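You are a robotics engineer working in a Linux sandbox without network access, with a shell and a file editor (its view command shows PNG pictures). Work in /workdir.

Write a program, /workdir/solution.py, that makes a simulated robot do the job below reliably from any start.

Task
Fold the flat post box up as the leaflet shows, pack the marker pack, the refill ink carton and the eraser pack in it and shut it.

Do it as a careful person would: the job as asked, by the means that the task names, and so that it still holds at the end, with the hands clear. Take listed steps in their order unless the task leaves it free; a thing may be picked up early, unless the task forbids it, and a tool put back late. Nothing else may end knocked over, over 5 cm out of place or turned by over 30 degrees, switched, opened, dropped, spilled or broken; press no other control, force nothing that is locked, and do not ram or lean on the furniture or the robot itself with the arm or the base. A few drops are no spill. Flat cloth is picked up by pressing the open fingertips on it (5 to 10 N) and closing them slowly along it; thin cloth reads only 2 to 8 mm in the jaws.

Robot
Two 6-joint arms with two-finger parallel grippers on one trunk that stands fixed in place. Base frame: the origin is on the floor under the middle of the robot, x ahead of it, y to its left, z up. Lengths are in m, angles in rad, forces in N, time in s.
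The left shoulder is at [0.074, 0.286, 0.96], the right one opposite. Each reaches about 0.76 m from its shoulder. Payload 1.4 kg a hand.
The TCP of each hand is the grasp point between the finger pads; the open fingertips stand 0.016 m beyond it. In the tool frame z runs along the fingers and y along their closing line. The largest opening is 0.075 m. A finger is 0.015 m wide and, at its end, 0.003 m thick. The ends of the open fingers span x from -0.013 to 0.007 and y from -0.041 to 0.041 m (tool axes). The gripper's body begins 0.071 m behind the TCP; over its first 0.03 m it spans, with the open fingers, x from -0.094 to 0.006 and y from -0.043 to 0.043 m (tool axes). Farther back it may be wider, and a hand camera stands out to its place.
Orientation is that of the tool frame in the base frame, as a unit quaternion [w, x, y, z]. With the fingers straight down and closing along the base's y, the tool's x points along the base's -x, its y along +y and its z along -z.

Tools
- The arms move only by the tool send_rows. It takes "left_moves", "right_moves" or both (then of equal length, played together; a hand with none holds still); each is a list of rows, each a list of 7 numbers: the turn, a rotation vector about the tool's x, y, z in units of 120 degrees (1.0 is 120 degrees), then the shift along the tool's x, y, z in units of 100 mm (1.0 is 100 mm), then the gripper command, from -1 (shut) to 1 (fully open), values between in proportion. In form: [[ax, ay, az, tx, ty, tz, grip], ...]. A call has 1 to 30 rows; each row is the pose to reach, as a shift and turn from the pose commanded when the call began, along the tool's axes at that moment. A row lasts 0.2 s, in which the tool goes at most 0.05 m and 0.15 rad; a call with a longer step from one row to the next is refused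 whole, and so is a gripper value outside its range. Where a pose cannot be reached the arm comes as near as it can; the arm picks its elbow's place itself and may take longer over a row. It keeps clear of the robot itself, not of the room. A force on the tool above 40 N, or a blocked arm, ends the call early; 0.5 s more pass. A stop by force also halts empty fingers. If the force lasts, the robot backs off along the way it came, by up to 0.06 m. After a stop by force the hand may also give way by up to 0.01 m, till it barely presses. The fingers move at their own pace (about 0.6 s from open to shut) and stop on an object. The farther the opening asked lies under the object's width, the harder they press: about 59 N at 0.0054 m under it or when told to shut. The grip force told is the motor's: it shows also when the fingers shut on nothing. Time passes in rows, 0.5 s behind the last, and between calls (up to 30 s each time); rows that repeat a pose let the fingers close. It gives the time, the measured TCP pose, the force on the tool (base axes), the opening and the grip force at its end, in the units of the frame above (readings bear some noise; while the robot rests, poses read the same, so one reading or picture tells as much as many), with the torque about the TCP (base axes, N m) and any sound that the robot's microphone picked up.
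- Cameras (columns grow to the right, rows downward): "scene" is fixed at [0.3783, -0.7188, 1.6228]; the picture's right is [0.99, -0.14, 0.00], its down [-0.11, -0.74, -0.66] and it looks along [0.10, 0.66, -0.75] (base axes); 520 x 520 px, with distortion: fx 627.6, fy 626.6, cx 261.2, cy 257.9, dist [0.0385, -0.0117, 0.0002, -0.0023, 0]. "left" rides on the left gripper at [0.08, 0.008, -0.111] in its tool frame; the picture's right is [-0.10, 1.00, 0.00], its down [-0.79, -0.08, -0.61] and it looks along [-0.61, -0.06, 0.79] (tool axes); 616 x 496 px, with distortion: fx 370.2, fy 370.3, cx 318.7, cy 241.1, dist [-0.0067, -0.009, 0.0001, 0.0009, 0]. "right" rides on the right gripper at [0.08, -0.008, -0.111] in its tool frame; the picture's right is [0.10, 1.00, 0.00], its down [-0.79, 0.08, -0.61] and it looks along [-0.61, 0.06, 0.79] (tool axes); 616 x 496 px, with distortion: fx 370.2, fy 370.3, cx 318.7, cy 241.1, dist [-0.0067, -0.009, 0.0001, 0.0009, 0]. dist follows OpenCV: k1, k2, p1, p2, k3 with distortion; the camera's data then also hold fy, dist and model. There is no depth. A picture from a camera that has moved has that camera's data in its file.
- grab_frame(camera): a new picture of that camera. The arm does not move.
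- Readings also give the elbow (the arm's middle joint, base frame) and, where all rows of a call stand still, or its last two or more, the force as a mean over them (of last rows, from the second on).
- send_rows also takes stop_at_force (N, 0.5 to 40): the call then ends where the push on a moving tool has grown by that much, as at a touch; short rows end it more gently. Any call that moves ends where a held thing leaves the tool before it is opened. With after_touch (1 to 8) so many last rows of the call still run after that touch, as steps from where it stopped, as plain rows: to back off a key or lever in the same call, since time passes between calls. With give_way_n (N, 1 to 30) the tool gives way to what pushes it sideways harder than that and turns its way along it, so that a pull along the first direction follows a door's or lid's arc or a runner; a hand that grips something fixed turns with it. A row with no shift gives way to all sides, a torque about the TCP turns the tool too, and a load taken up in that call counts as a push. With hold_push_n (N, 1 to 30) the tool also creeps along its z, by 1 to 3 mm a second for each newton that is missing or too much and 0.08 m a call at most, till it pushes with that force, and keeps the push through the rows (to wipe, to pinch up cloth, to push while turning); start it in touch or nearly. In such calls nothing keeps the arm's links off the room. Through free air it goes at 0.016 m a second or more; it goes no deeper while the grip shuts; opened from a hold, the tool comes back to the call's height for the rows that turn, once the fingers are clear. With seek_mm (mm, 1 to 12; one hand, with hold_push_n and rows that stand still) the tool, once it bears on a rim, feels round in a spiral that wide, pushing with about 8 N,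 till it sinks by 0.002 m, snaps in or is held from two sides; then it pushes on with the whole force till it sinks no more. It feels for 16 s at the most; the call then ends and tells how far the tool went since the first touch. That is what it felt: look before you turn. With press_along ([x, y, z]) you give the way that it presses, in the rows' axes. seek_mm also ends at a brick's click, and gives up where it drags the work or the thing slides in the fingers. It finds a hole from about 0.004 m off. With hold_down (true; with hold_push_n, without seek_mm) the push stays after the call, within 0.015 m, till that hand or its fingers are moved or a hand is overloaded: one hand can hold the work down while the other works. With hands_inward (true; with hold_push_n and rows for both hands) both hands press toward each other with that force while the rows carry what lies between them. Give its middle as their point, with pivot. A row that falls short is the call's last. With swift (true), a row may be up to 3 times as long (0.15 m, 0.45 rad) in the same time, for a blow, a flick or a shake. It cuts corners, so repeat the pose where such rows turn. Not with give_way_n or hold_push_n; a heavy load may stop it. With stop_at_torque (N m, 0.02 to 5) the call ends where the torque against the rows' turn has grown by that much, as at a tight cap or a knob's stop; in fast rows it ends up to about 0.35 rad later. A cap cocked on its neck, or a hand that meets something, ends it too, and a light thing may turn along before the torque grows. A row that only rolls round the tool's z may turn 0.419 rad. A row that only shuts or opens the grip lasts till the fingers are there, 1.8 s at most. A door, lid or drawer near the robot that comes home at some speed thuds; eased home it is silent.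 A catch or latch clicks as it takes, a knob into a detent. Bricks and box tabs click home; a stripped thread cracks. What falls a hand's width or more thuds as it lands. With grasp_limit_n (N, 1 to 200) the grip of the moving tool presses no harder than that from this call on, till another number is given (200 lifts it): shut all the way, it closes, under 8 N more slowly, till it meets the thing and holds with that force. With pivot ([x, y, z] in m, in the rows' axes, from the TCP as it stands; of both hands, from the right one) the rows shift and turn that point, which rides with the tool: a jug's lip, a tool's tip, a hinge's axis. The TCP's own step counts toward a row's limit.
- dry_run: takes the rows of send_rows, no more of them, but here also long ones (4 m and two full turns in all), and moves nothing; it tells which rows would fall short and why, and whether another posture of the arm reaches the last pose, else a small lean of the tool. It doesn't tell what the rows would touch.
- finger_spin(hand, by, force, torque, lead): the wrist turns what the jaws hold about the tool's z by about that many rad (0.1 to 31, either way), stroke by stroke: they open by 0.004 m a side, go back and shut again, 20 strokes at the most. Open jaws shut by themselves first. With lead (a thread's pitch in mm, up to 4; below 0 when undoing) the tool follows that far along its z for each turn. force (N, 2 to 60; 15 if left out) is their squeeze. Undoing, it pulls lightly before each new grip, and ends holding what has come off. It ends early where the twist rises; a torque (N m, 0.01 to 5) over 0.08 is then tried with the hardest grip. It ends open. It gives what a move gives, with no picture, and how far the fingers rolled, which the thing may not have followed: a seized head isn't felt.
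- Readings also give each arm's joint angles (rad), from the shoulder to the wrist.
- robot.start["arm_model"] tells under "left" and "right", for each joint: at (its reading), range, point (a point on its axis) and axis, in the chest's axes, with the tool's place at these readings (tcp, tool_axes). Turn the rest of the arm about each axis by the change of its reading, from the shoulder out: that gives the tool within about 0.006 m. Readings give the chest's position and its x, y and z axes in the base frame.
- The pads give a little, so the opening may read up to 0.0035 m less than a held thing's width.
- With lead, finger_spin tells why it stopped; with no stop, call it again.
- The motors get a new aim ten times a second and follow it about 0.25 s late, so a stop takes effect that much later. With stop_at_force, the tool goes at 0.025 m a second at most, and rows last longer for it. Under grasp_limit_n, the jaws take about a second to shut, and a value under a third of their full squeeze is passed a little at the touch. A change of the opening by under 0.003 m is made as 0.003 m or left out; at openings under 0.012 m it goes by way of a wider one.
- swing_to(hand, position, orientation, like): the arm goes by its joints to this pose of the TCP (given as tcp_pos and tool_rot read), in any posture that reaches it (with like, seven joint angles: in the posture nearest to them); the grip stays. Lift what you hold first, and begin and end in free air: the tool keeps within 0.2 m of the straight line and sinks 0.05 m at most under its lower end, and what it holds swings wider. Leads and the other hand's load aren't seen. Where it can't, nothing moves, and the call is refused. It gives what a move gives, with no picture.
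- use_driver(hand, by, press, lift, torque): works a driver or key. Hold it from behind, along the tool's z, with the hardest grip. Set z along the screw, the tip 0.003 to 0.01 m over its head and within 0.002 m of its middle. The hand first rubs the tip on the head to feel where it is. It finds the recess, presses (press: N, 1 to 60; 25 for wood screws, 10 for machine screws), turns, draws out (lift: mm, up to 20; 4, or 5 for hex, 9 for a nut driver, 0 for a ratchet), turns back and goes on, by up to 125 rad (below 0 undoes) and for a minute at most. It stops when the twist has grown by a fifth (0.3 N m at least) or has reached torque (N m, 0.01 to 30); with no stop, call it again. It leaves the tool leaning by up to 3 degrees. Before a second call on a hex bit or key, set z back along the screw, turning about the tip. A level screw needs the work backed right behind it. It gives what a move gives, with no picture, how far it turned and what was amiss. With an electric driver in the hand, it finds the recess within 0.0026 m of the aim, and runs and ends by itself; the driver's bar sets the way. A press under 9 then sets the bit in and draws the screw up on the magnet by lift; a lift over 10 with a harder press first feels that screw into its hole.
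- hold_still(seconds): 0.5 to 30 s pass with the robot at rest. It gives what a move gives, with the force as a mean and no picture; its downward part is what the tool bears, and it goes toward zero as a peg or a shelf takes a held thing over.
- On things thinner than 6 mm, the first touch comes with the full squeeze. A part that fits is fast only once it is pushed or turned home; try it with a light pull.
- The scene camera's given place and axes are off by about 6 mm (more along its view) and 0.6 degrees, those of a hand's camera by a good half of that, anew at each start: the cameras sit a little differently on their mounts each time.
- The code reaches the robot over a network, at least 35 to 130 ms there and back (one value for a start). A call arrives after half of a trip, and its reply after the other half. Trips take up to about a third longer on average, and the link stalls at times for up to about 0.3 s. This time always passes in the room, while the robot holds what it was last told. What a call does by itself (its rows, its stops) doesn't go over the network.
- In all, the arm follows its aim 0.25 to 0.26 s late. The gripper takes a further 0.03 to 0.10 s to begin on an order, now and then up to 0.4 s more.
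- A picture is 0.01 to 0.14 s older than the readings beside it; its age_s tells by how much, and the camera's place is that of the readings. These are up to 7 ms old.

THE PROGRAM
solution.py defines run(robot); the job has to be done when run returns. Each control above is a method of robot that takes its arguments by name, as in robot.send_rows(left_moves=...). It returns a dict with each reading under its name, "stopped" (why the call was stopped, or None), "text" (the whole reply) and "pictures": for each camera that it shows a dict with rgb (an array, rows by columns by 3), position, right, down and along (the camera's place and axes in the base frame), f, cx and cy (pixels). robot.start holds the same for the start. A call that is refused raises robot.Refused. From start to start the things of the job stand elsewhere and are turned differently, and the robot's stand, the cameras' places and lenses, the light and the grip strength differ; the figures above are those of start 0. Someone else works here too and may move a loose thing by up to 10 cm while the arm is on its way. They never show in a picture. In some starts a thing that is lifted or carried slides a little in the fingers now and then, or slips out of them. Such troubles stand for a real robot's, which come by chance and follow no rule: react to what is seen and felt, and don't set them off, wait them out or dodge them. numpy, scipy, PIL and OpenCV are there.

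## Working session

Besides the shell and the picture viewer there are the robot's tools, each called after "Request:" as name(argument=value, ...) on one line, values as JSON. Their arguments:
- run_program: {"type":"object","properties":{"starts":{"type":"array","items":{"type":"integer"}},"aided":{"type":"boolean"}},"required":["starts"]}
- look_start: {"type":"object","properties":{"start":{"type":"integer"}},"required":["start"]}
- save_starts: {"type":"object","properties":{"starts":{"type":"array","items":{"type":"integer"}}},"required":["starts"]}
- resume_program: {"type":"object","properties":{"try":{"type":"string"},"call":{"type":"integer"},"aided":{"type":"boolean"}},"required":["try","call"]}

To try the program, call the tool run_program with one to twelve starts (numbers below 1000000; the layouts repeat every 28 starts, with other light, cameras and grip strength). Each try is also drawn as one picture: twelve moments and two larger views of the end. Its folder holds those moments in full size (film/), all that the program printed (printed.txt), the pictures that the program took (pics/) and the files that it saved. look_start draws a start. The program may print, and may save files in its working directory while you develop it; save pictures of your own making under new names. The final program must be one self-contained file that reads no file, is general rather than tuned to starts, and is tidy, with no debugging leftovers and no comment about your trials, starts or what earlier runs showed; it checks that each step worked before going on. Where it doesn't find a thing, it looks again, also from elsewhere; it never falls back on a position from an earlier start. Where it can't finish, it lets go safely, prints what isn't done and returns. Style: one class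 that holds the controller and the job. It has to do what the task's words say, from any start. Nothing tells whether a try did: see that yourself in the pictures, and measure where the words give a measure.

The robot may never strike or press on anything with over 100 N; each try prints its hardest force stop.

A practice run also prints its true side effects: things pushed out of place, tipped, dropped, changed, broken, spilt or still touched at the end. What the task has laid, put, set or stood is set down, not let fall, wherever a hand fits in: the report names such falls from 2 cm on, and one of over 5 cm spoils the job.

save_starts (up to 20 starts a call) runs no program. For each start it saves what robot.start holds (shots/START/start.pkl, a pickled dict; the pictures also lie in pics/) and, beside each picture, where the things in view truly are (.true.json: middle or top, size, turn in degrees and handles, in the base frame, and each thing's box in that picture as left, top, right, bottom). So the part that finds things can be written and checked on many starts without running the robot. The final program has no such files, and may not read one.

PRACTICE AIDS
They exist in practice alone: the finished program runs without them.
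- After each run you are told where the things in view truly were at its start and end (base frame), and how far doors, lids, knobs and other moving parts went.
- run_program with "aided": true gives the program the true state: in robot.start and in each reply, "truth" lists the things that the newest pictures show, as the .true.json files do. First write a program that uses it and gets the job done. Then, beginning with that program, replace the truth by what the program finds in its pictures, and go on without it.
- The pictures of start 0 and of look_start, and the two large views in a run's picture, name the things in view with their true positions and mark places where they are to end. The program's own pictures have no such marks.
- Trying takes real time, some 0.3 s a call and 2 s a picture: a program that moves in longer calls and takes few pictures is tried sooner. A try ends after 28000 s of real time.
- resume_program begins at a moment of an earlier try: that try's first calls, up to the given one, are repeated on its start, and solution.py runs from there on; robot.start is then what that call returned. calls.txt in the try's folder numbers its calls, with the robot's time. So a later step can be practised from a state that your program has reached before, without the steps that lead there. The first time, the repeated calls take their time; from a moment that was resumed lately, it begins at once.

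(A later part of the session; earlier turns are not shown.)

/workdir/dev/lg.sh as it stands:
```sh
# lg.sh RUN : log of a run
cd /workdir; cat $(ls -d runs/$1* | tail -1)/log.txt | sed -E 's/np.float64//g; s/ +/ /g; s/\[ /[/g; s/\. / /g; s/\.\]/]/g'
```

Request:
run_program(starts=[14,16,17,18,19,20], aided=true)

```text
start 14: the program ran to its end; ended at 1550 s after 634 calls; force stops 0; side effects: none; picture: runs/099_start14/film.png
truly, at the start (base frame, m): flat post box middle [0.337, 0.191, 0.741], turned -59.0 degrees; marker pack middle [0.34, -0.036, 0.758], turned 30.0 degrees; flat post box inside top [0.338, 0.192, 0.743], turned -59.0 degrees; refill ink carton middle [0.362, -0.12, 0.76], turned 23.0 degrees; eraser pack middle [0.427, -0.177, 0.757], turned 35.0 degrees; goods work board middle [0.38, -0.111, 0.744], turned 28.0 degrees; flat post box front wall middle [0.263, 0.147, 0.741], turned to -0.0 degrees (shut 90.0, open 0.0); flat post box wall top middle [0.239, 0.133, 0.741], turned to -0.0 degrees (shut 90.0, open 0.0); flat post box right front ear middle [0.321, 0.047, 0.741], turned to -0.0 degrees (shut 90.0, open 0.0); flat post box inner wall middle [0.216, 0.12, 0.741], turned to -0.0 degrees (shut 90.0, open 0.0); flat post box right side middle [0.396, 0.092, 0.741], turned to 0.0 degrees (shut 90.0, open 0.0); flat post box back wall middle [0.41, 0.235, 0.741], turned to -0.0 degrees (shut 90.0, open 0.0); flat post box left front ear middle [0.202, 0.246, 0.741], turned to -0.0 degrees (shut 90.0, open 0.0); flat post box left side middle [0.277, 0.291, 0.741], turned to 0.0 degrees (shut 90.0, open 0.0); flat post box right back ear middle [0.469, 0.136, 0.741], turned to 0.0 degrees (shut 90.0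, open 0.0); flat post box left back ear middle [0.351, 0.334, 0.741], turned to 0.0 degrees (shut 90.0, open 0.0)
truly, at the end (base frame, m): flat post box middle [0.406, 0.118, 0.741], turned 24.0 degrees; flat post box inside top [0.406, 0.119, 0.743], turned 24.0 degrees; flat post box back wall middle [0.381, 0.175, 0.766], turned to 87.6 degrees (shut 90.0, open 0.0); flat post box left back ear middle [0.324, 0.145, 0.765], turned to 89.5 degrees (shut 90.0, open 0.0)
truly, parts that move: flat post box front wall turns from 90 (shut) to 0 (open) degrees: -0 at the start, -1.3 to 91.1 on the way, 89.5 at the end; flat post box wall top turns from 90 (shut) to 0 (open) degrees: -0 at the start, -0.1 to 97.3 on the way, 82.1 at the end; flat post box right front ear turns from 90 (shut) to 0 (open) degrees: -0 at the start, -13 to 161.4 on the way, 89.6 at the end; flat post box inner wall turns from 90 (shut) to 0 (open) degrees: -0 at the start, -0 to 109.6 on the way, 97 at the end; flat post box right side turns from 90 (shut) to 0 (open) degrees: 0 at the start, 0 to 140.8 on the way, 90 at the end; flat post box back wall turns from 90 (shut) to 0 (open) degrees: -0 at the start, -1.5 to 90.6 on the way, 87.6 at the end; flat post box left front ear turns from 90 (shut) to 0 (open) degrees: -0 at the start, -21.2 to 153.5 on the way, 89.6 at the end; flat post box left side turns from 90 (shut) to 0 (open) degrees: 0 at the start, 0 to 143.8 on the way, 90.6 at the end

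start 16: the program ran to its end; ended at 1187 s after 506 calls; force stops 0; side effects: none; picture: runs/099_start16/film.png
truly, at the start (base frame, m): flat post box middle [0.43, 0.135, 0.741], turned -73.0 degrees; marker pack middle [0.504, -0.255, 0.758], turned 151.0 degrees; flat post box inside top [0.431, 0.135, 0.743], turned -73.0 degrees; refill ink carton middle [0.565, -0.192, 0.76], turned 144.0 degrees; eraser pack middle [0.58, -0.108, 0.757], turned 156.0 degrees; flat post box inner wall middle [0.295, 0.095, 0.741], turned to -0.0 degrees (shut 90.0, open 0.0); flat post box wall top middle [0.321, 0.103, 0.741], turned to -0.0 degrees (shut 90.0, open 0.0); flat post box front wall middle [0.347, 0.11, 0.741], turned to -0.0 degrees (shut 90.0, open 0.0); flat post box right front ear middle [0.379, -0.001, 0.741], turned to -0.0 degrees (shut 90.0, open 0.0); flat post box left front ear middle [0.313, 0.221, 0.741], turned to -0.0 degrees (shut 90.0, open 0.0); flat post box right side middle [0.463, 0.024, 0.741], turned to 0.0 degrees (shut 90.0, open 0.0); flat post box left side middle [0.397, 0.246, 0.741], turned to 0.0 degrees (shut 90.0, open 0.0); flat post box back wall middle [0.512, 0.159, 0.741], turned to -0.0 degrees (shut 90.0, open 0.0); flat post box right back ear middle [0.544, 0.048, 0.741], turned to 0.0 degrees (shut 90.0, open 0.0); flat post box left back ear middle [0.478, 0.27, 0.741], turned to 0.0 degrees (shut 90.0, open 0.0); flat post box lid middle [0.589, 0.182, 0.741], turned to -0.0 degrees (shut 90.0, open 0.0)
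truly, at the end (base frame, m): flat post box middle [0.45, 0.081, 0.741], turned 22.0 degrees; flat post box inside top [0.449, 0.082, 0.743], turned 22.0 degrees
truly, parts that move: flat post box inner wall turns from 90 (shut) to 0 (open) degrees: -0 at the start, -0 to 110.3 on the way, 97.9 at the end; flat post box wall top turns from 90 (shut) to 0 (open) degrees: -0 at the start, -0.1 to 97.4 on the way, 81.2 at the end; flat post box front wall turns from 90 (shut) to 0 (open) degrees: -0 at the start, -0.5 to 90.6 on the way, 89.5 at the end; flat post box right front ear turns from 90 (shut) to 0 (open) degrees: -0 at the start, -74.5 to 162.4 on the way, 89.6 at the end; flat post box left front ear turns from 90 (shut) to 0 (open) degrees: -0 at the start, -76.2 to 151.6 on the way, 89.6 at the end; flat post box right side turns from 90 (shut) to 0 (open) degrees: 0 at the start, 0 to 159.7 on the way, 90.1 at the end; flat post box left side turns from 90 (shut) to 0 (open) degrees: 0 at the start, 0 to 160.2 on the way, 89.9 at the end; flat post box back wall turns from 90 (shut) to 0 (open) degrees: -0 at the start, -1.5 to 90.6 on the way, 87.6 at the end

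start 17: the program ran to its end; ended at 1843 s after 691 calls; force stops 0; side effects: none; picture: runs/099_start17/film.png
truly, at the start (base frame, m): flat post box middle [0.445, 0.265, 0.741], turned 20.0 degrees; marker pack middle [0.58, -0.141, 0.758], turned -110.0 degrees; flat post box inside top [0.445, 0.267, 0.743], turned 20.0 degrees; refill ink carton middle [0.508, -0.091, 0.76], turned -117.0 degrees; eraser pack middle [0.423, -0.09, 0.757], turned -105.0 degrees; flat post box left front ear middle [0.366, 0.144, 0.741], turned to -0.0 degrees (shut 90.0, open 0.0); flat post box left side middle [0.337, 0.226, 0.741], turned to 0.0 degrees (shut 90.0, open 0.0); flat post box left back ear middle [0.308, 0.306, 0.741], turned to 0.0 degrees (shut 90.0, open 0.0); flat post box front wall middle [0.474, 0.184, 0.741], turned to -0.0 degrees (shut 90.0, open 0.0); flat post box wall top middle [0.484, 0.158, 0.741], turned to -0.0 degrees (shut 90.0, open 0.0); flat post box inner wall middle [0.493, 0.133, 0.741], turned to -0.0 degrees (shut 90.0, open 0.0); flat post box back wall middle [0.416, 0.346, 0.741], turned to -0.0 degrees (shut 90.0, open 0.0); flat post box left lid wing middle [0.29, 0.389, 0.741], turned to 0.0 degrees (shut 90.0, open 0.0); flat post box lid middle [0.389, 0.421, 0.741], turned to -0.0 degrees (shut 90.0, open 0.0); flat post box right front ear middle [0.584, 0.222, 0.741], turned to -0.0 degrees (shut 90.0, open 0.0); flat post box right side middle [0.554, 0.304, 0.741], turned to 0.0 degrees (shut 90.0, open 0.0)
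truly, at the end (base frame, m): marker pack middle [0.508, 0.497, 0.752], turned -54.0 degrees; refill ink carton middle [0.565, 0.482, 0.754], turned -58.0 degrees; flat post box right lid wing middle [0.433, 0.544, 0.83], turned to 92.3 degrees (shut 90.0, open 0.0); flat post box lid flap middle [0.489, 0.478, 0.905], turned to 6.8 degrees (shut 90.0, open 0.0); flat post box lid middle [0.468, 0.463, 0.833], turned to 56.0 degrees (shut 90.0, open 0.0); flat post box back wall middle [0.466, 0.462, 0.761], turned to 52.1 degrees (shut 90.0, open 0.0); flat post box left lid wing middle [0.532, 0.403, 0.83], turned to 93.6 degrees (shut 90.0, open 0.0); flat post box left back ear middle [0.519, 0.42, 0.766], turned to 92.2 degrees (shut 90.0, open 0.0); flat post box wall top middle [0.576, 0.54, 0.79], turned to 82.5 degrees (shut 90.0, open 0.0); flat post box inner wall middle [0.573, 0.537, 0.767], turned to 96.6 degrees (shut 90.0, open 0.0); flat post box front wall middle [0.579, 0.541, 0.766], turned to 89.4 degrees (shut 90.0, open 0.0); flat post box left side middle [0.581, 0.431, 0.766], turned to 89.3 degrees (shut 90.0, open 0.0)
truly, parts that move: flat post box left front ear turns from 90 (shut) to 0 (open) degrees: -0 at the start, -74 to 152.3 on the way, 89.6 at the end; flat post box left side turns from 90 (shut) to 0 (open) degrees: 0 at the start, 0 to 159.5 on the way, 89.3 at the end; flat post box left back ear turns from 90 (shut) to 0 (open) degrees: 0 at the start, -74 to 162 on the way, 92.2 at the end; flat post box front wall turns from 90 (shut) to 0 (open) degrees: -0 at the start, -4 to 90.6 on the way, 89.4 at the end; flat post box wall top turns from 90 (shut) to 0 (open) degrees: -0 at the start, -0.1 to 96.7 on the way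, 82.5 at the end; flat post box inner wall turns from 90 (shut) to 0 (open) degrees: -0 at the start, -0 to 109.8 on the way, 96.6 at the end; flat post box back wall turns from 90 (shut) to 0 (open) degrees: -0 at the start, -1.4 to 90.6 on the way, 52.1 at the end; flat post box left lid wing turns from 90 (shut) to 0 (open) degrees: 0 at the start, 0 to 172 on the way, 93.6 at the end

start 18: the program ran to its end; ended at 1839 s after 746 calls; force stops 0; side effects: none; picture: runs/099_start18/film.png
truly, at the start (base frame, m): flat post box middle [0.444, 0.151, 0.741], turned -106.0 degrees; marker pack middle [0.45, -0.158, 0.758], turned 37.0 degrees; flat post box inside top [0.446, 0.151, 0.743], turned -106.0 degrees; refill ink carton middle [0.483, -0.239, 0.76], turned 30.0 degrees; eraser pack middle [0.553, -0.287, 0.757], turned 42.0 degrees; flat post box right front ear middle [0.328, 0.064, 0.741], turned to -0.0 degrees (shut 90.0, open 0.0); flat post box wall top middle [0.335, 0.182, 0.741], turned to -0.0 degrees (shut 90.0, open 0.0); flat post box inner wall middle [0.309, 0.19, 0.741], turned to -0.0 degrees (shut 90.0, open 0.0); flat post box front wall middle [0.361, 0.175, 0.741], turned to -0.0 degrees (shut 90.0, open 0.0); flat post box right side middle [0.412, 0.04, 0.741], turned to 0.0 degrees (shut 90.0, open 0.0); flat post box left front ear middle [0.392, 0.286, 0.741], turned to -0.0 degrees (shut 90.0, open 0.0); flat post box right back ear middle [0.494, 0.017, 0.741], turned to 0.0 degrees (shut 90.0, open 0.0); flat post box back wall middle [0.526, 0.128, 0.741], turned to -0.0 degrees (shut 90.0, open 0.0); flat post box left side middle [0.476, 0.263, 0.741], turned to 0.0 degrees (shut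 90.0, open 0.0); flat post box left back ear middle [0.558, 0.239, 0.741], turned to 0.0 degrees (shut 90.0, open 0.0); flat post box right lid wing middle [0.578, 0.004, 0.741], turned to 0.0 degrees (shut 90.0, open 0.0)
truly, at the end (base frame, m): flat post box middle [0.458, -0.054, 0.741], turned 21.0 degrees; goods work board middle [0.509, -0.26, 0.744], turned 27.0 degrees
truly, parts that move: flat post box right front ear turns from 90 (shut) to 0 (open) degrees: -0 at the start, -27.9 to 162.4 on the way, 89.6 at the end; flat post box wall top turns from 90 (shut) to 0 (open) degrees: -0 at the start, -0.1 to 97.8 on the way, 86.2 at the end; flat post box inner wall turns from 90 (shut) to 0 (open) degrees: -0 at the start, -0.1 to 109.3 on the way, 92.9 at the end; flat post box front wall turns from 90 (shut) to 0 (open) degrees: -0 at the start, -4.5 to 90.7 on the way, 89.4 at the end; flat post box right side turns from 90 (shut) to 0 (open) degrees: 0 at the start, 0 to 146.8 on the way, 90.6 at the end; flat post box left front ear turns from 90 (shut) to 0 (open) degrees: -0 at the start, -76.3 to 160.5 on the way, 89.6 at the end; flat post box right back ear turns from 90 (shut) to 0 (open) degrees: 0 at the start, -27.9 to 160.6 on the way, 88.8 at the end; flat post box back wall turns from 90 (shut) to 0 (open) degrees: -0 at the start, -3.8 to 91 on the way, 51.6 at the end

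start 19: the program ran to its end; ended at 1630 s after 614 calls; force stops 0; side effects: goods board was pushed out of place; picture: runs/099_start19/film.png
truly, at the start (base frame, m): flat post box middle [0.343, 0.117, 0.741], turned -79.0 degrees; marker pack middle [0.497, -0.094, 0.758], turned -15.0 degrees; flat post box inside top [0.344, 0.118, 0.743], turned -79.0 degrees; refill ink carton middle [0.453, -0.169, 0.76], turned -22.0 degrees; eraser pack middle [0.457, -0.254, 0.757], turned -10.0 degrees; flat post box front wall middle [0.258, 0.101, 0.741], turned to -0.0 degrees (shut 90.0, open 0.0); flat post box wall top middle [0.231, 0.096, 0.741], turned to -0.0 degrees (shut 90.0, open 0.0); flat post box right side middle [0.364, 0.004, 0.741], turned to 0.0 degrees (shut 90.0, open 0.0); flat post box back wall middle [0.427, 0.133, 0.741], turned to -0.0 degrees (shut 90.0, open 0.0); flat post box right front ear middle [0.278, -0.013, 0.741], turned to -0.0 degrees (shut 90.0, open 0.0); flat post box inner wall middle [0.205, 0.091, 0.741], turned to -0.0 degrees (shut 90.0, open 0.0); flat post box left side middle [0.321, 0.231, 0.741], turned to 0.0 degrees (shut 90.0, open 0.0); goods work board middle [0.472, -0.175, 0.744], turned -17.0 degrees; flat post box right back ear middle [0.448, 0.02, 0.741], turned to 0.0 degrees (shut 90.0, open 0.0); flat post box left front ear middle [0.235, 0.214, 0.741], turned to -0.0 degrees (shut 90.0, open 0.0); flat post box left back ear middle [0.405, 0.247, 0.741], turned to 0.0 degrees (shut 90.0, open 0.0)
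truly, at the end (base frame, m): 
truly, parts that move: flat post box front wall turns from 90 (shut) to 0 (open) degrees: -0 at the start, -3.4 to 90.9 on the way, 89.5 at the end; flat post box wall top turns from 90 (shut) to 0 (open) degrees: -0 at the start, -0.1 to 97.4 on the way, 80.8 at the end; flat post box right side turns from 90 (shut) to 0 (open) degrees: 0 at the start, 0 to 150.3 on the way, 90.1 at the end; flat post box back wall turns from 90 (shut) to 0 (open) degrees: -0 at the start, -2.3 to 91.1 on the way, 87.6 at the end; flat post box right front ear turns from 90 (shut) to 0 (open) degrees: -0 at the start, -42 to 154.7 on the way, 90 at the end; flat post box inner wall turns from 90 (shut) to 0 (open) degrees: -0 at the start, -0 to 111.1 on the way, 98.2 at the end; flat post box left side turns from 90 (shut) to 0 (open) degrees: 0 at the start, 0 to 160.1 on the way, 89.8 at the end; flat post box right back ear turns from 90 (shut) to 0 (open) degrees: 0 at the start, -42 to 152.4 on the way, 90.1 at the end

start 20: the program ran to its end; ended at 1277 s after 537 calls; force stops 0; side effects: none; picture: runs/099_start20/film.png
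truly, at the start (base frame, m): flat post box middle [0.442, 0.228, 0.741], turned 9.0 degrees; marker pack middle [0.444, -0.106, 0.758], turned -14.0 degrees; flat post box inside top [0.441, 0.23, 0.743], turned 9.0 degrees; refill ink carton middle [0.402, -0.183, 0.76], turned -21.0 degrees; eraser pack middle [0.409, -0.268, 0.757], turned -9.0 degrees; goods work board middle [0.421, -0.188, 0.744], turned -16.0 degrees; flat post box left side middle [0.327, 0.209, 0.741], turned to 0.0 degrees (shut 90.0, open 0.0); flat post box left front ear middle [0.342, 0.123, 0.741], turned to -0.0 degrees (shut 90.0, open 0.0); flat post box left back ear middle [0.314, 0.293, 0.741], turned to 0.0 degrees (shut 90.0, open 0.0); flat post box inner wall middle [0.464, 0.09, 0.741], turned to -0.0 degrees (shut 90.0, open 0.0); flat post box front wall middle [0.456, 0.143, 0.741], turned to -0.0 degrees (shut 90.0, open 0.0); flat post box wall top middle [0.46, 0.116, 0.741], turned to -0.0 degrees (shut 90.0, open 0.0); flat post box back wall middle [0.428, 0.312, 0.741], turned to -0.0 degrees (shut 90.0, open 0.0); flat post box left lid wing middle [0.311, 0.378, 0.741], turned to 0.0 degrees (shut 90.0, open 0.0); flat post box lid middle [0.414, 0.392, 0.741], turned to -0.0 degrees (shut 90.0, open 0.0); flat post box right side middle [0.556, 0.247, 0.741], turned to 0.0 degrees (shut 90.0, open 0.0)
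truly, at the end (base frame, m): flat post box middle [0.325, 0.054, 0.741], turned -5.0 degrees; flat post box inside top [0.325, 0.056, 0.743], turned -5.0 degrees; goods work board middle [0.421, -0.188, 0.744], turned -16.0 degrees
truly, parts that move: flat post box left side turns from 90 (shut) to 0 (open) degrees: 0 at the start, 0 to 160.2 on the way, 90.6 at the end; flat post box left front ear turns from 90 (shut) to 0 (open) degrees: -0 at the start, -76.2 to 153.3 on the way, 89.6 at the end; flat post box left back ear turns from 90 (shut) to 0 (open) degrees: 0 at the start, -76.2 to 162 on the way, 89.5 at the end; flat post box inner wall turns from 90 (shut) to 0 (open) degrees: -0 at the start, -0 to 109.7 on the way, 95 at the end; flat post box front wall turns from 90 (shut) to 0 (open) degrees: -0 at the start, -3.4 to 90.6 on the way, 89.4 at the end; flat post box wall top turns from 90 (shut) to 0 (open) degrees: -0 at the start, -0.2 to 98 on the way, 84.1 at the end; flat post box back wall turns from 90 (shut) to 0 (open) degrees: -0 at the start, -1.5 to 90.6 on the way, 87.6 at the end; flat post box left lid wing turns from 90 (shut) to 0 (open) degrees: 0 at the start, 0 to 172 on the way, 92.6 at the end
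```

```bash
cd /workdir; cp -r src bak/src13; ls runs/099_start17; python dev/lg.py 099:17 | cut -c1-1100
```

```text
calls.txt
film
film.png
log.txt
pics
printed.txt
rec.pkl
solution.py
state.pkl

### 099_start17 c
right side l @28 |push 4N |rock 4N rs=6 |prise l [-6 -83 54] w44/1N rs=73 |bend 2N rfe=-19 rs=143 rbe=-19 |dwell l [-11 -43 22] w33/3N rfe=-23 rbe=-23 <57 l 0.84 [-2 -3 -0] rbe=-33?(-8)> c
left side l @77 |push 6N rfe=-8 rs=85 rbe=-8 |rock 3N ls=6 |prise l [4 80 50] w44/2N ls=76 |bend 3N lfe=-64 ls=157 lbe=-64 |dwell l [4 38 15] w35/3N lfe=-74 ls=160 lbe=-74 <107 l 0.81 [0 -1 -0] lfe=-33?(-39)> c
left front ear l @126
right front ear l @135 c
left back ear l @160
right back ear l @169 c
front l @195 # 197 (right hand): the arm was blocked (hand on something outside) |push 1N lfe=83 ls=90 lbe=92 rfe=86 rbe=87 <200 l 0.73 [-2 0 -0] top=8?(0)>
front l @210 |push 6N |rock 3N front=3 |prise l [-85 22 85] w44/1N lfe=86 ls=87 front=53 top=8 inner=7 c <226 l 0.76 [0 -5 -1] front=16(22)>
front l @240 |bend 58N lfe=89 ls=90 front=76 inner=12 rfe=88 c c
inner r <278 r 0.74 [-2 -1 -2] rs=83(90)> @279 |over r [-60 21 58] w60/0N ls=89 front=91 top=44 inner=24 rfe=90 rs=90 |roll r [-51 23 35] w32/0N front=88 top=97 inner=26 |squeeze r [-58 17 21] w9/58N front=90 top=70 inner=110 |seat l [-57 -55 54] w5/0N r [-59 17 21] w13/0N inner=108 # 309 heard: click, click |seat l [-56 -55 53] w5/0N r [-60 19 19] w13/1N top=86 inner=94 c
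back l @330 |push l w45/6N |rock l w45/4N |prise l w44/1N back=20 lid=41 flap=4
back l @343 <349 l 0.54 [-4 1 -2] flap=1(57)> c
left wing l @369 |bend l w74/1N back=0 lw=81 lid=1 rs=91 flap=57 |press l w18/1N lw=172 c c
right wing l @409 |bend l w74/0N lw=96 rw=82 |press l w18/2N rw=172 <420 l 0.67 [-4 -4 -1] rw=111(94)> 420 REFIND
marker pack r @433 <441 r 0.00 FAILED [-3 -5 -1] > <444 r 0.00 FAILED [-3 -5 -1] > <447 r 0.00 FAILED [-3 -4 -1] > |lower r [19 3 11] w41/13N 452 REFIND 456 spot marker l [0 -7 -2] in [22 -5 12] -3 0
refill ink carton l @464 |lower l [-20 46 24] w26/14N 477 REFIND 482 spot marker l [-1 -6 -1] in [23 -5 12] -4 0 482 spot refill l [1 -6 0] in [-20 35 14] 0 0
eraser pack l @490 |lower l [-29 -34 22] w36/16N 503 REFIND 508 spot eraser l FAILED in [-24 -45 11] 0 0 508 spot marker l [-1 -5 -0] in [26 -2 12] -4 0 508 spot refill l [-2 -5 0] in [-23 36 14] -1 0 c
lid r @523 |half r [29 -4 78] w0/44N l [-53 -35 54] w8/0N back=90 lid=55 rbe=90 <538 l 0.60 [-7 5 -0] lid=45(54)> # 545 (right hand): the arm was blocked (hand on something outside) # 547 (right hand): the arm was blocked (hand on something outside) |tuck l [-22 -9 93] w55/0N back=88 lid=66 flap=69 |home l [-44 -6 53] w66/0N back=88 lid=90 flap=9 554 REFIND <559 s 0.67 [-2 -3 -0] flap=48?(32)> c
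lid r @575 |half r [25 -1 81] w0/43N l [-50 -30 54] w8/0N back=83 lid=64 flap=39 <589 l 0.64 [-4 -4 -1] flap=33?(39)> |tuck l [-18 3 63] w55/1N back=87 lid=87 flap=40 |home l [-52 4 53] w66/0N lid=91 flap=-8 612 REFIND <617 s 0.76 [5 5 -1] flap=49?(2)> <619 l 0.64 [-1 -6 -0] back=51(37) lid=57(68) flap=57?(10)>
lid r <621 l 0.58 [-2 -6 -0] lw=101(93)> @627 |half r [30 -6 70] w0/42N l [-51 -32 54] w8/0N lw=93 lid=68 flap=-4 rw=92 <641 l 0.66 [-8 2 -1] back=91(84) flap=46(-3)> |tuck l [8 -9 64] w55/0N back=87 lid=91 flap=-4 |home l [-59 -3 52] w66/0N lid=92 flap=-28 665 REFIND <670 s 0.62 [-30 -49 1] back=103?(51) flap=80?(4)> <672 l 0.45 [-26 -43 1] > 672 spot marker l FAILED in [29 -2 12] -3 0 672 spot refill l FAILED in [-20 35 14] 0 0 672 spot eraser l [4 -4 5] in [-21 -48 11] 1 0
lid r <674 l 0.00 FAILED [-38 -73 -3] back=98(60) lid=79(62)> 674 REFIND <676 s 0.61 [-25 -45 0] back=97(52) lid=79(56)> <678 l 0.56 [-16 -28 1] > c <680 l 0.61 [-7 -7 -1] back=98(47) rbe=87(97)> 680 REFIND <682 s 0.50 [-40 -28 15] > <684 l 0.57 [-26 -30 3] > c <686 l 0.56 [-41 -28 -3] back=98(59)> 686 REFIND
```

```bash
cd /workdir; python dev/lg.py 099:18 | cut -c1-1100
```

```text
### 099_start18
left side l @19 |push 6N |rock 5N ls=6 |prise l [-1 73 49] w44/2N ls=83 |bend 1N lfe=-61 ls=157 lbe=-61 |dwell l [1 35 16] w33/2N lfe=-76 ls=160 lbe=-76 <48 l 0.83 [-2 -2 0] lfe=-33?(-41)> c
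right side r @64 |push 6N lfe=-41 ls=89 lbe=-41 |rock 3N rs=6 |prise r [-14 -107 35] w44/3N rs=32 |bend 2N rfe=-23 rs=145 rbe=-23 |dwell r [14 -46 21] w34/2N rfe=-28 rs=147 rbe=-28 <93 r 0.54 [2 -3 1] rfe=-33?(-11) rbe=-33?(-11)> <94 s 0.81 [-3 0 -0] rs=41?(86)> 94 REFIND
right front ear r @108 c
left back ear l @131
right back ear l @140
left front ear r @156
front r @171 |push 6N rfe=85 rs=86 lfe=85 rbe=90 ls=92 lbe=91 |rock 5N |prise r [-81 37 82] w44/1N top=7 inner=5 front=56 lfe=87 ls=89
front r @183 |bend 59N rfe=90 top=2 inner=2 front=90 lfe=90 c
inner r @217 |over r [-71 -7 57] w59/0N rfe=94 top=48 inner=15 lfe=93 ls=90 |roll r [-57 -9 33] w30/1N rfe=91 top=98 inner=27 rs=90 lfe=91 |squeeze r [-60 -7 23] w17/46N rfe=90 top=85 inner=80 lfe=90 |squeeze r [-64 -8 14] w8/59N top=71 inner=109 # 252 heard: click, click |seat l [-62 67 53] w4/0N r [-64 -8 14] w13/0N top=84 inner=95 c
back l @272 |push l w45/7N |rock l w44/4N |prise l w44/1N back=23 lid=38 flap=4
back l @285 c
right wing l @310 |bend l w74/0N back=0 rw=85 lid=3 flap=56 |press l w18/1N rw=172 lid=0
left wing l @326 |bend l w74/0N rw=93 lw=77 |press l w20/1N lw=172 339 REFIND c
marker pack r @359 |lower r [25 3 9] w41/10N 372 REFIND 376 spot marker l [-3 -4 2] in [22 -3 12] 0 0
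refill ink carton r @382 |lower r [-21 46 7] w25/10N 395 REFIND 399 spot refill l [-4 -3 -1] in [-21 40 14] -1 0 399 spot marker l [-4 -4 -1] in [23 -4 12] 0 0
eraser pack r @405 |lower r [-20 -33 11] w33/14N 418 REFIND 422 spot refill l [-4 -4 -1] in [-18 40 14] 0 0 422 spot eraser l [1 -5 4] in [-16 -43 11] 1 0 422 spot marker l [-4 -4 0] in [32 -3 12] 3 0
lid l @430 |half l [37 7 76] w0/42N r [-61 -43 43] w9/4N back=91 lid=45 <443 r 0.47 [-7 1 -0] lid=38(31) flap=54?(-34)> |tuck r [30 25 66] w56/5N back=75 lid=59 flap=-106 |home r [8 18 59] w67/5N back=83 lid=66 flap=-104 # 473 (right hand): the held thing left the tool 474 REFIND <478 s 0.67 [-6 1 -0] flap=48?(-54)> <480 l 0.65 [-8 -2 0] back=110(50) lid=71(34)>
lid l <487 l 0.57 [-6 12 -3] back=108(66) lid=72(41)> @488 |half l [30 0 64] w0/44N r [-53 -36 50] w8/0N rbe=100 back=91 flap=-54 <502 r 0.74 [-12 9 -2] flap=87(-67)> |tuck r [19 13 63] w55/0N lid=90 flap=-52 |home r [-39 5 48] w66/0N back=88 lid=95 flap=-65 528 REFIND <534 l 0.65 [-3 2 -0] lid=35(53) lw=86(92)>
lid l <541 l 0.61 [-13 -2 0] back=56(45)> @542 |half l [37 14 79] w0/45N r [-54 -43 51] w7/0N rbe=89 back=80 lid=60 flap=-56 <555 r 0.54 [-13 -4 0] back=90(82) lid=39(62)> |tuck r [23 3 67] w55/0N back=76 flap=-112 |home r [-41 -1 47] w66/1N lid=97 flap=-72 581 REFIND
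lid l @594 |half l [48 -4 73] w0/42N r [-53 -41 50] w7/0N back=80 rw=88 lid=61 lw=90 flap=-55 |tuck r [25 0 67] w55/0N back=75 flap=-113 |home r [-46 -2 46] w66/1N lid=97 flap=-72 635 REFIND
lid l @648 |half l [27 5 70] w0/45N r [-54 -40 50] w6/0N back=85 lid=72 flap=-53 |tuck r [13 11 64] w55/0N flap=-103 |home r [-58 5 46] w66/1N lid=97 flap=-72 686 REFIND <692 r 0.66 [-5 -1 -0] back=93(52) lw=81(89) rw=97(89)> 692 spot marker r [-3 0 -0] in [1 3 12] 5 0
lid l <698 l 0.58 [-17 3 -0] > @699 |half l [37 14 53] w0/40N r [-56 46 49] w6/0N back=90 lid=84 flap=-62 <713 r 0.67 [-15 11 -0] flap=73?(-62)> |tuck r [22 17 61] w55/0N back=88 lid=92 |home r [-34 8 47] w66/0N back=88 lid=95 flap=-66 739 REFIND
Stopped: the lid does not stay shut Not done: shutting the box.
```

```bash
cd /workdir; python dev/lg.py 099:19 | cut -c1-1100
```

```text
### 099_start19
right side r @19 |push 6N |rock 4N rs=6 |prise r [-11 -97 41] w44/2N rs=47 |bend 3N rs=147 rfe=-28 rbe=-28 |dwell r [12 -42 19] w34/3N rs=150 rfe=-42 rbe=-42 <50 r 0.76 [-1 7 -1] rfe=-33?(-18) rbe=-0(-18)>
left side l @61 |push 5N rs=88 rfe=-18 rbe=-18 |rock 4N ls=6 |prise l [22 83 49] w44/2N ls=76 |bend 3N ls=159 lfe=-70 lbe=-70 |dwell l [32 42 16] w33/2N lfe=-76 lbe=-76 <88 l 0.69 [-2 1 1] lfe=-33?(-40)> c
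right front ear l @108
right back ear l @123
left back ear l @138 c
left front ear l @162 c
front l @188 |push 6N rfe=84 ls=90 rbe=88 lfe=84 lbe=93 |rock 4N front=3 |prise l [-84 -18 86] w44/1N front=58 top=7 rs=86 rfe=85 inner=6 ls=89 lfe=87 <197 l 0.71 [-3 4 0] top=10?(1) inner=-5?(1)>
front l @200 |bend 59N front=83 top=4 rfe=88 inner=8 lfe=89 <216 l 0.70 [-3 4 1] inner=2?(8)> c
inner r @234 |over r [-62 -12 61] w59/0N front=91 top=45 rfe=94 inner=18 ls=90 lfe=96 |roll r [-51 -15 36] w31/1N front=88 top=97 rs=90 rfe=90 inner=25 lfe=90 |squeeze r [-60 -10 15] w8/59N front=90 top=69 inner=111 |seat l [-62 63 52] w5/1N r [-59 -11 14] w13/0N inner=108 # 266 heard: click, click |seat l [-61 63 51] w5/2N r [-59 -11 14] w13/0N top=82 inner=97 c
back l @287 |push l w45/6N |rock l w44/4N |prise l w44/0N back=44 lid=13 flap=3
back l @300 c
left wing l @324 |bend l w74/0N back=1 inner=99 lw=84 lid=-1 flap=57 |press l w18/1N lw=172 c c
right wing l @363 |bend l w73/0N back=3 rw=85 lw=95 lid=-2 |press l w20/1N back=0 rw=172 lid=-0 377 REFIND
marker pack r @389 |lower r [20 2 10] w41/15N 402 REFIND 406 spot marker l [0 0 0] in [20 3 12] -1 0 c
refill ink carton r @420 |lower r [-19 42 8] w25/16N 433 REFIND 437 spot marker l [-1 -2 0] in [21 2 12] -3 0 437 spot refill l [-2 -2 4] in [-21 41 14] 0 0
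eraser pack r @443 |lower r [-17 -39 15] w33/9N 456 REFIND 460 spot eraser l [2 -2 3] in [-15 -40 11] 0 0 460 spot marker l [-1 -2 0] in [30 5 12] 1 0 460 spot refill l [0 -3 -0] in [-17 41 14] 0 0 c
lid l @474 |half l [36 4 77] w0/46N r [-54 -42 51] w7/0N back=91 rbe=91 lid=44 <489 r 0.00 FAILED [-6 70 4] back=85(59) lid=56(19) flap=60?(54)> 490 REFIND <493 s 0.53 [-13 63 0] lid=48?(20)> <495 l 0.41 [-11 55 -0] back=94(49) lw=84(94)>
lid l <498 r 0.00 FAILED [-11 55 0] back=94(47)> 498 REFIND
lid l <509 l 0.46 [-2 -13 0] back=44(68) lid=24(31) flap=51(58)> @510 |half l [40 10 62] w0/38N r [-55 36 52] w7/0N rbe=102 lbe=102 lid=56 <524 r 0.00 FAILED [-32 48 -12] back=85(66) flap=51?(38)> 525 REFIND <528 s 0.49 [-37 49 -13] > <530 l 0.00 FAILED [-38 51 -14] flap=80?(45)>
lid l <539 l 0.59 [-6 17 0] lid=81(34)> @540 |half l [60 2 49] w0/45N r [-55 42 50] w7/0N rbe=99 lbe=99 lid=32 flap=45 <554 r 0.00 FAILED [-23 49 -6] flap=79?(34)> 555 REFIND <558 s 0.50 [-23 33 -0] >
lid l @568 |half l [36 5 74] w0/38N r [-54 35 51] w8/0N rbe=90 lbe=93 lid=50 <581 r 0.74 [0 -4 0] back=85(91) lid=59(53)> |tuck r [-11 -0 57] w55/2N back=86 lid=80 flap=116 |home r [-63 0 45] w66/0N lid=96 flap=84 606 REFIND
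The box is folded, packed and shut.
```

```bash
cd /workdir; for s in 17 18 19 14 16 20; do echo "#### $s"; awk '/^way lid/{p++} p==1' runs/099_start$s/log.txt | sed -E 's/ +/ /g' | grep -v spot | cut -c1-200 | head -14; done
```

```text
#### 17
way lid right [-0.6 -0. -0.8] [-55.5 -40. ] [ 0.6 0.3 -0.7]
517 look l 0.74 [-1. -2. 0.] rw=110(94)
522 look r 0.51 [-3. 3. 0.] rw=110(94)
523 == shut
533 half r [29. -4.2 78. ] F [ 3 -2 4] w0/44N l [-53.5 -35.7 54.8] F [-5 1 15] w8/0N [380. 315. -99.] back=90 lid=55 rbe=90
535 slid r [27.5 -7.5 78.2] F [15 -5 2] w0/44N l [-53.6 -35.9 55. ] F [-3 2 13] w8/0N [380. 315. -99.] 
538 look l 0.60 [-7. 5. -0.] lid=45(54) flap=57?(55) rw=110(94)
541 touch l [-17.6 -9. 125.2] F [0 0 2] w55/0N [381. 315. -99.] flap=55
543 catch l [-25. -9.9 106.3] F [ 2 -3 3] w55/0N [381. 315. -99.] lid=60 flap=61
 ## 545 ['stopped in row 16 (right hand): the arm was blocked (hand on something outside); the commanded pose is now the']
546 fence r [104.7 -6.4 13.9] F [1 0 0] w74/0N l [-23.7 -9.6 106.1] F [0 0 0] w55/0N [381. 317. -99.] flap=64
 ## 547 ['stopped in row 11 (right hand): the arm was blocked (hand on something outside); the commanded pose is now the']
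548 tuck l [-22. -9. 93.9] F [0 1 0] w55/0N [381. 317. -99.] back=88 lid=66 flap=69
550 hop l [-44. -7.3 72.9] F [ 2 -1 1] w66/0N [ 383. 330. -100.] lbe=90 back=90 lid=73 flap=46
#### 18
way lid left [-0.6 -0. -0.8] [-55.5 -40. ] [ 0.6 -0.5 -0.6]
425 look r 0.83 [-5. -2. -0.] 
429 look l 0.49 [-8. -1. -1.] 
430 == shut
438 half l [37.2 7.6 76.7] F [4 2 5] w0/42N r [-61.3 -43.6 43.4] F [-5 -4 14] w9/4N [460. 34. 125.] back=91 lid=45
440 slid l [37. 7.9 78. ] F [5 1 3] w0/41N r [-62.4 -43.6 43. ] F [-4 -3 13] w9/4N [460. 34. 125.] 
443 look r 0.47 [-7. 1. -0.] lid=38(31) flap=54?(-34)
446 touch r [ 11.4 -4. 150.4] F [-2 -1 4] w55/0N [463. 29. 124.] lid=30 flap=-106
448 catch r [ 4.5 21.2 90.1] F [ 1 -1 3] w55/0N [462. 29. 125.] lid=38 flap=-61
451 fence l [112. 6.6 11.4] F [ 6 3 20] w74/0N r [ 3.9 20.9 90.3] F [ 0 -1 2] w55/1N [462. 29. 124.] 
465 tuck r [30.4 25.9 66.3] F [-3 1 12] w56/5N [462. 28. 124.] back=75 lid=59 flap=-106
467 hop r [ 2.5 18.3 72.5] F [2 3 0] w66/1N [486. 8. 119.] back=90 lid=47 flap=-101
471 home r [ 8.5 18.5 59.6] F [-2 6 23] w67/5N [486. 8. 119.] back=83 lid=66 flap=-104
 ## 473 ['stopped in row 8 (right hand): the held thing left the tool; the commanded pose is now the measured one']
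#### 19
way lid left [-0.6 -0. -0.8] [-55.5 -40. ] [ 0.6 -0.3 -0.7]
473 look l 0.58 [-3. -1. 0.] 
474 == shut
484 half l [36.7 4.1 77.1] F [2 4 4] w0/46N r [-54.6 -42.9 51.2] F [-5 2 17] w7/0N [418. 88. 105.] back=91 rbe=91 lid=44
486 slid l [34.5 5.1 80.4] F [ 3 -1 -1] w0/45N r [-54.6 -42.9 51.2] F [-4 4 18] w7/0N [418. 88. 105.] 
489 look r 0.00 FAILED [-6. 70. 4.] back=85(59) lid=56(19) flap=60?(54)
490 REFIND
493 look s 0.53 [-13. 63. 0.] back=50? lid=48?(20) flap=40?(53) lw=92?(94) rw=87
495 look l 0.41 [-11. 55. -0.] back=94(49) lid=65(20) flap=60(53) lw=84(94) rw=92?(93)
#### 14
way lid left [-0.6 -0. -0.8] [-55.5 -40. ] [ 0.6 -0.3 -0.7]
585 look r 0.68 [ 8. -4. -0.] top=84(79)
589 look l 0.60 [ 7. -5. -0.] 
590 == shut
596 half l [27.3 -4.2 75.6] F [5 2 4] w0/44N r [-64.1 -50.8 42.7] F [-4 -1 15] w10/4N [397. 142. 112.] top=82 inner=97 back=91 rbe=90 lid=52
598 slid l [23.7 -4.9 81. ] F [ 1 -2 -1] w0/44N r [-64.6 -50.8 43. ] F [-4 1 15] w10/4N [397. 142. 112.] lid=50
601 look r 0.65 [ 8. -5. -0.] back=85(90) lid=54(48) flap=53(57)
604 touch r [-20.9 5.6 126. ] F [ 1 -1 4] w55/0N [398. 139. 111.] flap=67
606 catch r [-30.9 5.1 105.7] F [1 0 3] w55/0N [398. 139. 111.] lid=59 flap=72
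609 fence l [99.2 -6.1 11.8] F [ 4 -1 20] w75/0N r [-31.4 5.7 105.1] F [0 0 3] w55/0N [398. 139. 111.] 
619 tuck r [-16.8 14.9 59.6] F [ 0 -5 4] w55/2N [397. 138. 110.] back=86 lid=81 flap=112
621 hop r [-43.5 7.7 73.5] F [ 5 -7 -2] w66/0N [406. 118. 114.] lid=93 flap=87
625 home r [-46. 14.2 47.8] F [ 2 -1 7] w66/0N [406. 118. 114.] lid=96 flap=84
627 REFIND
#### 16
way lid left [-0.6 -0. -0.8] [-55.5 0. ] [ 0.6 -0.3 -0.7]
452 look r 0.71 [-10. 2. 1.] 
456 look l 0.59 [-8. 3. 1.] 
457 == shut
467 half l [40.7 8.3 76.7] F [5 4 2] w0/42N r [-49.5 4.8 48.4] F [-3 -3 16] w7/0N [449. 87. 113.] back=91 rbe=90 lid=51
469 slid l [38. 10. 77.7] F [ 3 0 -2] w0/42N r [-50.1 5.3 47.7] F [-1 5 15] w7/0N [449. 87. 113.] 
472 look r 0.59 [-9. 1. 0.] back=85(90) lid=55(50) flap=54(56)
475 touch r [-14.3 3.5 122.9] F [-2 3 3] w55/0N [451. 84. 113.] lid=50 flap=65
477 catch r [-22.1 4.2 103. ] F [-1 6 2] w55/0N [450. 85. 113.] lid=59 flap=70
480 fence l [110.5 10. 11.5] F [ 4 -1 20] w75/0N r [-21.6 4. 103. ] F [-1 2 2] w55/0N [450. 84. 113.] 
491 tuck r [-8.5 6.6 60.2] F [-2 -3 -2] w56/1N [449. 83. 112.] back=86 lid=82 flap=108
493 hop r [-55. -2.2 75.7] F [ 2 -6 -1] w66/0N [450. 81. 112.] lid=93 flap=87
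497 home r [-57.9 6.6 46.3] F [0 3 6] w66/0N [450. 81. 112.] lid=96 flap=84
499 REFIND
#### 20
way lid left [-0.6 -0. -0.8] [-55.5 -40. ] [ 0.7 -0. -0.7]
484 look r 0.60 [-2. -5. -0.] rw=110(95)
488 look l 0.47 [ -2. -11. 1.] rw=110(95)
489 == shut
499 half l [23.9 3.5 75.5] F [5 0 2] w0/38N r [-59.1 -34.7 51.9] F [-4 2 16] w6/0N [325. 61. 86.] back=91 lid=55
501 slid l [19.3 4.1 81.5] F [ 2 1 -2] w0/39N r [-59.7 -35.4 51.9] F [-3 0 16] w6/0N [325. 61. 86.] lid=53
504 look r 0.70 [-3. -9. -0.] back=85(90) lid=57(52) flap=58(56) rw=110(95)
507 touch r [-31.1 1.9 113.9] F [0 0 4] w55/0N [325. 59. 86.] flap=63
509 catch r [-35.1 3.4 103.9] F [-2 2 2] w55/0N [325. 59. 86.] lid=59
512 fence l [97.3 3.8 11.7] F [ 4 0 19] w75/0N r [-34.6 3.9 103.3] F [-1 1 3] w55/0N [325. 58. 86.] flap=66
522 tuck r [-26.4 6.9 59.2] F [-2 -1 6] w55/0N [325. 57. 85.] lbe=89 back=86 lid=81 flap=93 rbe=89
524 hop r [-66.2 1.7 73.7] F [ 2 -1 -2] w66/0N [325. 56. 85.] lid=94 flap=86
528 home r [-72.4 6.2 45.8] F [-1 0 5] w66/0N [325. 56. 85.] lid=96 flap=84
530 REFIND
```

```bash
cd /workdir; for s in 14 16 20; do python dev/lg.py 099:$s | cut -c1-420; done
```

```text
### 099_start14 <7 s 0.85 [15 -7 0] > c c
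right side l # 24 ["right arm would meet the robot's body"] @27 # 29 ["right arm would meet the robot's body; "] |push 0N # 31 ["right arm would meet the robot's body; "] # 34 ["right arm would meet the robot's body; "] c
right side l # 48 ["right arm would meet the robot's body"] @51 # 53 ["right arm would meet the robot's body; "] |push 0N # 55 ["right arm would meet the robot's body; "] # 58 ["right arm would meet the robot's body; "] c
right side l # 72 ["right arm would meet the robot's body"] @75 # 77 ["right arm would meet the robot's body; "] |push 0N # 79 ["right arm would meet the robot's body; "] c c
right side r @97 |push 6N |rock 5N rs=6 |prise r [-29 -106 37] w45/3N rs=40 |bend 2N rfe=-11 rs=140 rbe=-11 |dwell r [-7 -50 21] w34/2N rfe=-13 rbe=-13 <127 r 0.84 [11 1 -0] rfe=-14?(-1)> c
left side l @145 |push 4N rfe=-1 rs=82 rbe=-1 |rock 4N ls=6 |prise l [14 79 48] w44/2N ls=89 |bend 1N lfe=-19 ls=143 lbe=-19 |dwell l [15 50 20] w33/0N lfe=-21 lbe=-21 <176 l 0.86 [7 0 0] lfe=0?(-8) lbe=-2(-8)>
left front ear l @185 c
left back ear l @210
right back ear l @226 c
right front ear l @252 <258 l 0.78 [7 2 -0] rs=77(83)> c
front l @278 |push 4N rfe=84 lfe=83 ls=90 rbe=87 lbe=91 |rock 4N front=3 |prise l [-87 -4 84] w44/1N front=56 top=7 inner=6 lfe=88 <287 l 0.79 [5 2 0] inner=-7?(1)> c
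front l @305 |bend 57N front=90 top=1 rfe=90 inner=3 ls=89 c c
inner r <339 r 0.63 [0 -8 -0] rs=79(90)> @340 |over r [-76 17 58] w60/0N top=32 rfe=101 inner=14 rs=90 lfe=95 ls=83 # 357 (right hand): the held thing left the tool |roll r [-50 10 37] w31/1N front=89 top=97 rfe=90 inner=20 lfe=90 ls=90 |squeeze r [-57 9 30] w15/57N top=87 inner=77 |squeeze r [-61 13 19] w9/54N top=70 inner=110 # 374 ["right arm can't take that pose from thi", 'heard: click, click |seat l [-53 -67 53
back l @396 |push l w45/6N ls=91 |rock l w45/4N |prise l w44/0N back=25 lid=34 flap=4
back l @409 c
left wing l @434 |bend l w74/1N inner=100 back=0 lw=83 lid=1 flap=56 |press l w20/1N lw=172 c c
right wing l @475 |bend l w73/0N lw=94 lid=4 rw=85 |press l w18/2N lid=0 rw=172 488 REFIND <495 l 0.81 [7 -2 -0] top=85(79)>
marker pack l @502 |lower l [18 -2 6] w41/14N 515 REFIND 519 spot marker l [7 -2 -1] in [25 -6 12] 0 0 c
refill ink carton l @532 |lower l [-31 39 13] w25/12N 545 REFIND 550 spot refill l [8 -2 1] in [-22 38 14] 0 0 550 spot marker l [7 -1 -1] in [25 -5 12] 1 0 c
eraser pack r @564 |lower r [-22 -49 17] w32/13N 577 REFIND 581 spot marker l [9 -3 -0] in [28 -5 12] 1 0 581 spot eraser l [12 -6 -1] in [-21 -50 11] -1 0 581 spot refill l [8 -4 -3] in [-23 39 14] 1 0
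lid l @590 |half l [27 -4 75] w0/44N r [-64 -50 42] w10/4N top=82 inner=97 back=91 rbe=90 lid=52 <601 r 0.65 [8 -5 -0] lid=54(48)> |tuck r [-16 14 59] w55/2N back=86 lid=81 flap=112 |home r [-46 14 47] w66/0N lid=96 flap=84 627 REFIND 633 spot refill l FAILED in [-21 38 14] 0 0
The box is folded, packed and shut.

### 099_start16 <7 s 0.86 [-13 17 1] >
left side l @19 |push 6N |rock 5N ls=6 |prise l [-11 89 52] w44/2N ls=78 |bend 3N lfe=-62 ls=157 lbe=-62 |dwell l [0 48 16] w34/4N lfe=-76 ls=160 lbe=-76 <49 l 0.74 [-7 9 0] ls=87(93) lfe=-33?(-40)>
right side r @60 |push 6N lfe=-40 ls=93 lbe=-40 |rock 5N rs=6 |prise r [-46 -65 54] w44/2N rs=89 |bend 5N rfe=-34 rs=148 rbe=-34 |dwell r [-32 -30 16] w34/4N rfe=-74 rs=160 rbe=-74 c
left back ear l @109
right back ear l @118 c
left front ear l @143
right front ear l @152 c
front l @178 |push 6N rfe=85 lfe=83 rs=90 ls=90 rbe=89 lbe=89 |rock 4N front=2 |prise l [-97 -30 90] w44/1N inner=9 top=10 front=48 rfe=87 lfe=85 ls=88 <187 l 0.77 [-10 8 0] top=9?(0) inner=-7?(0)>
front l @190 |bend 55N inner=7 top=4 front=83 rfe=89 lfe=89 ls=86 <206 l 0.82 [-10 7 0] top=13?(7)> c c
inner r <229 r 0.53 [-13 12 1] inner=2?(10)> @230 |over r [-72 -4 54] w60/0N inner=20 top=49 front=91 ls=90 |roll r [-57 -4 38] w30/2N inner=25 top=97 front=88 |squeeze r [-63 0 23] w9/55N inner=110 top=70 front=90 |seat l [-67 72 54] w5/0N r [-64 -0 20] w14/0N # 262 heard: click, click |seat l [-66 72 52] w5/0N r [-64 -0 20] w12/0N inner=95 top=84 c
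back l @284 |push l w45/7N |rock l w44/4N |prise l w44/1N back=29 lid=31 flap=4
back l @297 c
left wing l @322 |bend l w74/2N inner=97 back=0 lid=0 lw=73 flap=56 |press l w18/3N lw=172 <332 l 0.54 [-13 6 1] back=-11?(5) lw=81(96)> 333 REFIND c
right wing l @355 |bend l w73/0N inner=99 top=82 lid=2 lw=96 rw=82 |press l w17/0N lid=0 rw=172 368 REFIND
marker pack r @380 |lower r [33 6 8] w41/9N 393 REFIND 397 spot marker l [-7 0 0] in [23 3 12] 0 0
refill ink carton r @403 |lower r [-11 41 15] w25/14N 416 REFIND 420 spot refill l [-8 2 1] in [-19 37 14] 0 0 420 spot marker l [-9 2 -0] in [23 3 12] 0 0
eraser pack r @426 |lower r [-12 -40 15] w33/12N 439 REFIND 443 spot refill l [-10 3 -0] in [-17 37 14] 0 0 443 spot marker l [-7 1 0] in [28 5 12] 1 0 443 spot eraser l [-5 2 1] in [-18 -43 11] 1 0 c
lid l @457 |half l [40 8 76] w0/42N r [-49 4 48] w7/0N back=91 rbe=90 lid=51 |tuck r [-8 6 60] w56/1N back=86 lid=82 flap=108 |home r [-57 6 46] w66/0N lid=96 flap=84 499 REFIND
The box is folded, packed and shut.

### 099_start20 c
right side l @28 |push 4N |rock 4N rs=6 |prise l [-7 -90 53] w44/1N rs=68 |bend 0N rs=150 rbe=-39 rfe=-39 |dwell l [-11 -38 16] w33/2N rs=160 rbe=-76 rfe=-76 <57 l 0.85 [1 -2 -0] rbe=-33?(-40)> c
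left side l @77 |push 6N rs=90 rbe=-40 rfe=-40 |rock 4N ls=6 |prise l [33 78 51] w44/2N ls=79 |bend 1N ls=153 lfe=-50 lbe=-50 |dwell l [36 38 15] w33/2N ls=160 lfe=-76 lbe=-76 <105 l 0.56 [0 -3 -0] ls=39(92) lfe=0?(-40) lbe=4(-40)>
left side l @108 |bend 0N ls=156 lfe=-63 lbe=-63 |dwell l [36 40 17] w34/1N lfe=-65 lbe=-65
right back ear r @139 c
left front ear l @161
right front ear l @170 c
left back ear l @194 c
front l @220 |push 6N ls=90 lfe=83 lbe=91 rbe=90 rfe=86 |rock 4N front=2 |prise l [-93 16 90] w44/1N ls=88 lfe=85 inner=9 front=48 top=10 rfe=88 <229 l 0.66 [0 -2 -1] front=10(19) top=10?(0) inner=8?(0)>
front l @232 |bend 50N ls=86 lfe=89 inner=7 front=84 top=4 <248 l 0.68 [0 -1 -1] top=15?(4)> c
inner l @269 |over l [-62 12 58] w60/0N ls=89 lfe=92 inner=19 front=91 top=49 rfe=92 |roll l [-50 13 32] w32/1N lfe=90 inner=32 top=98 rfe=90 |squeeze l [-59 11 21] w9/50N inner=110 top=70 # 298 heard: click, click |seat r [-57 -66 51] w5/0N l [-58 11 21] w12/0N inner=93 top=86 c
back l @319 |push l w45/6N |rock l w44/4N flap=2 |prise l w44/0N back=21 lid=40 flap=4
back l @332
left wing l @347 |bend l w73/1N inner=95 back=0 lw=81 lid=1 flap=56 |press l w20/1N lw=172 c
right wing l @380 # 382 (left hand): the held thing left the tool |bend l w74/1N lw=94 rw=85 |press l w19/1N rw=172 <393 l 0.64 [0 -5 -0] rw=110(95)> 393 REFIND
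marker pack l @407 |lower l [12 3 19] w43/10N 420 REFIND 425 spot marker l [2 -7 -1] in [21 -3 12] 0 0
refill ink carton r @431 |lower r [-25 47 6] w26/13N 444 REFIND 448 spot marker l [2 -6 -2] in [24 -3 12] -2 0 448 spot refill l [0 -7 3] in [-21 37 14] -1 0 c
eraser pack r @464 |lower r [-27 -31 9] w33/13N 477 REFIND 481 spot eraser l [0 -8 -4] in [-23 -37 11] 0 0 481 spot marker l [-2 -6 -1] in [27 -2 12] -1 0 481 spot refill l [-2 -6 -1] in [-21 36 14] -1 0
lid l @489 |half l [23 3 75] w0/38N r [-59 -34 51] w6/0N back=91 lid=55 |tuck r [-26 6 59] w55/0N lbe=89 back=86 lid=81 flap=93 rbe=89 |home r [-72 6 45] w66/0N lid=96 flap=84 530 REFIND
The box is folded, packed and shut.
```

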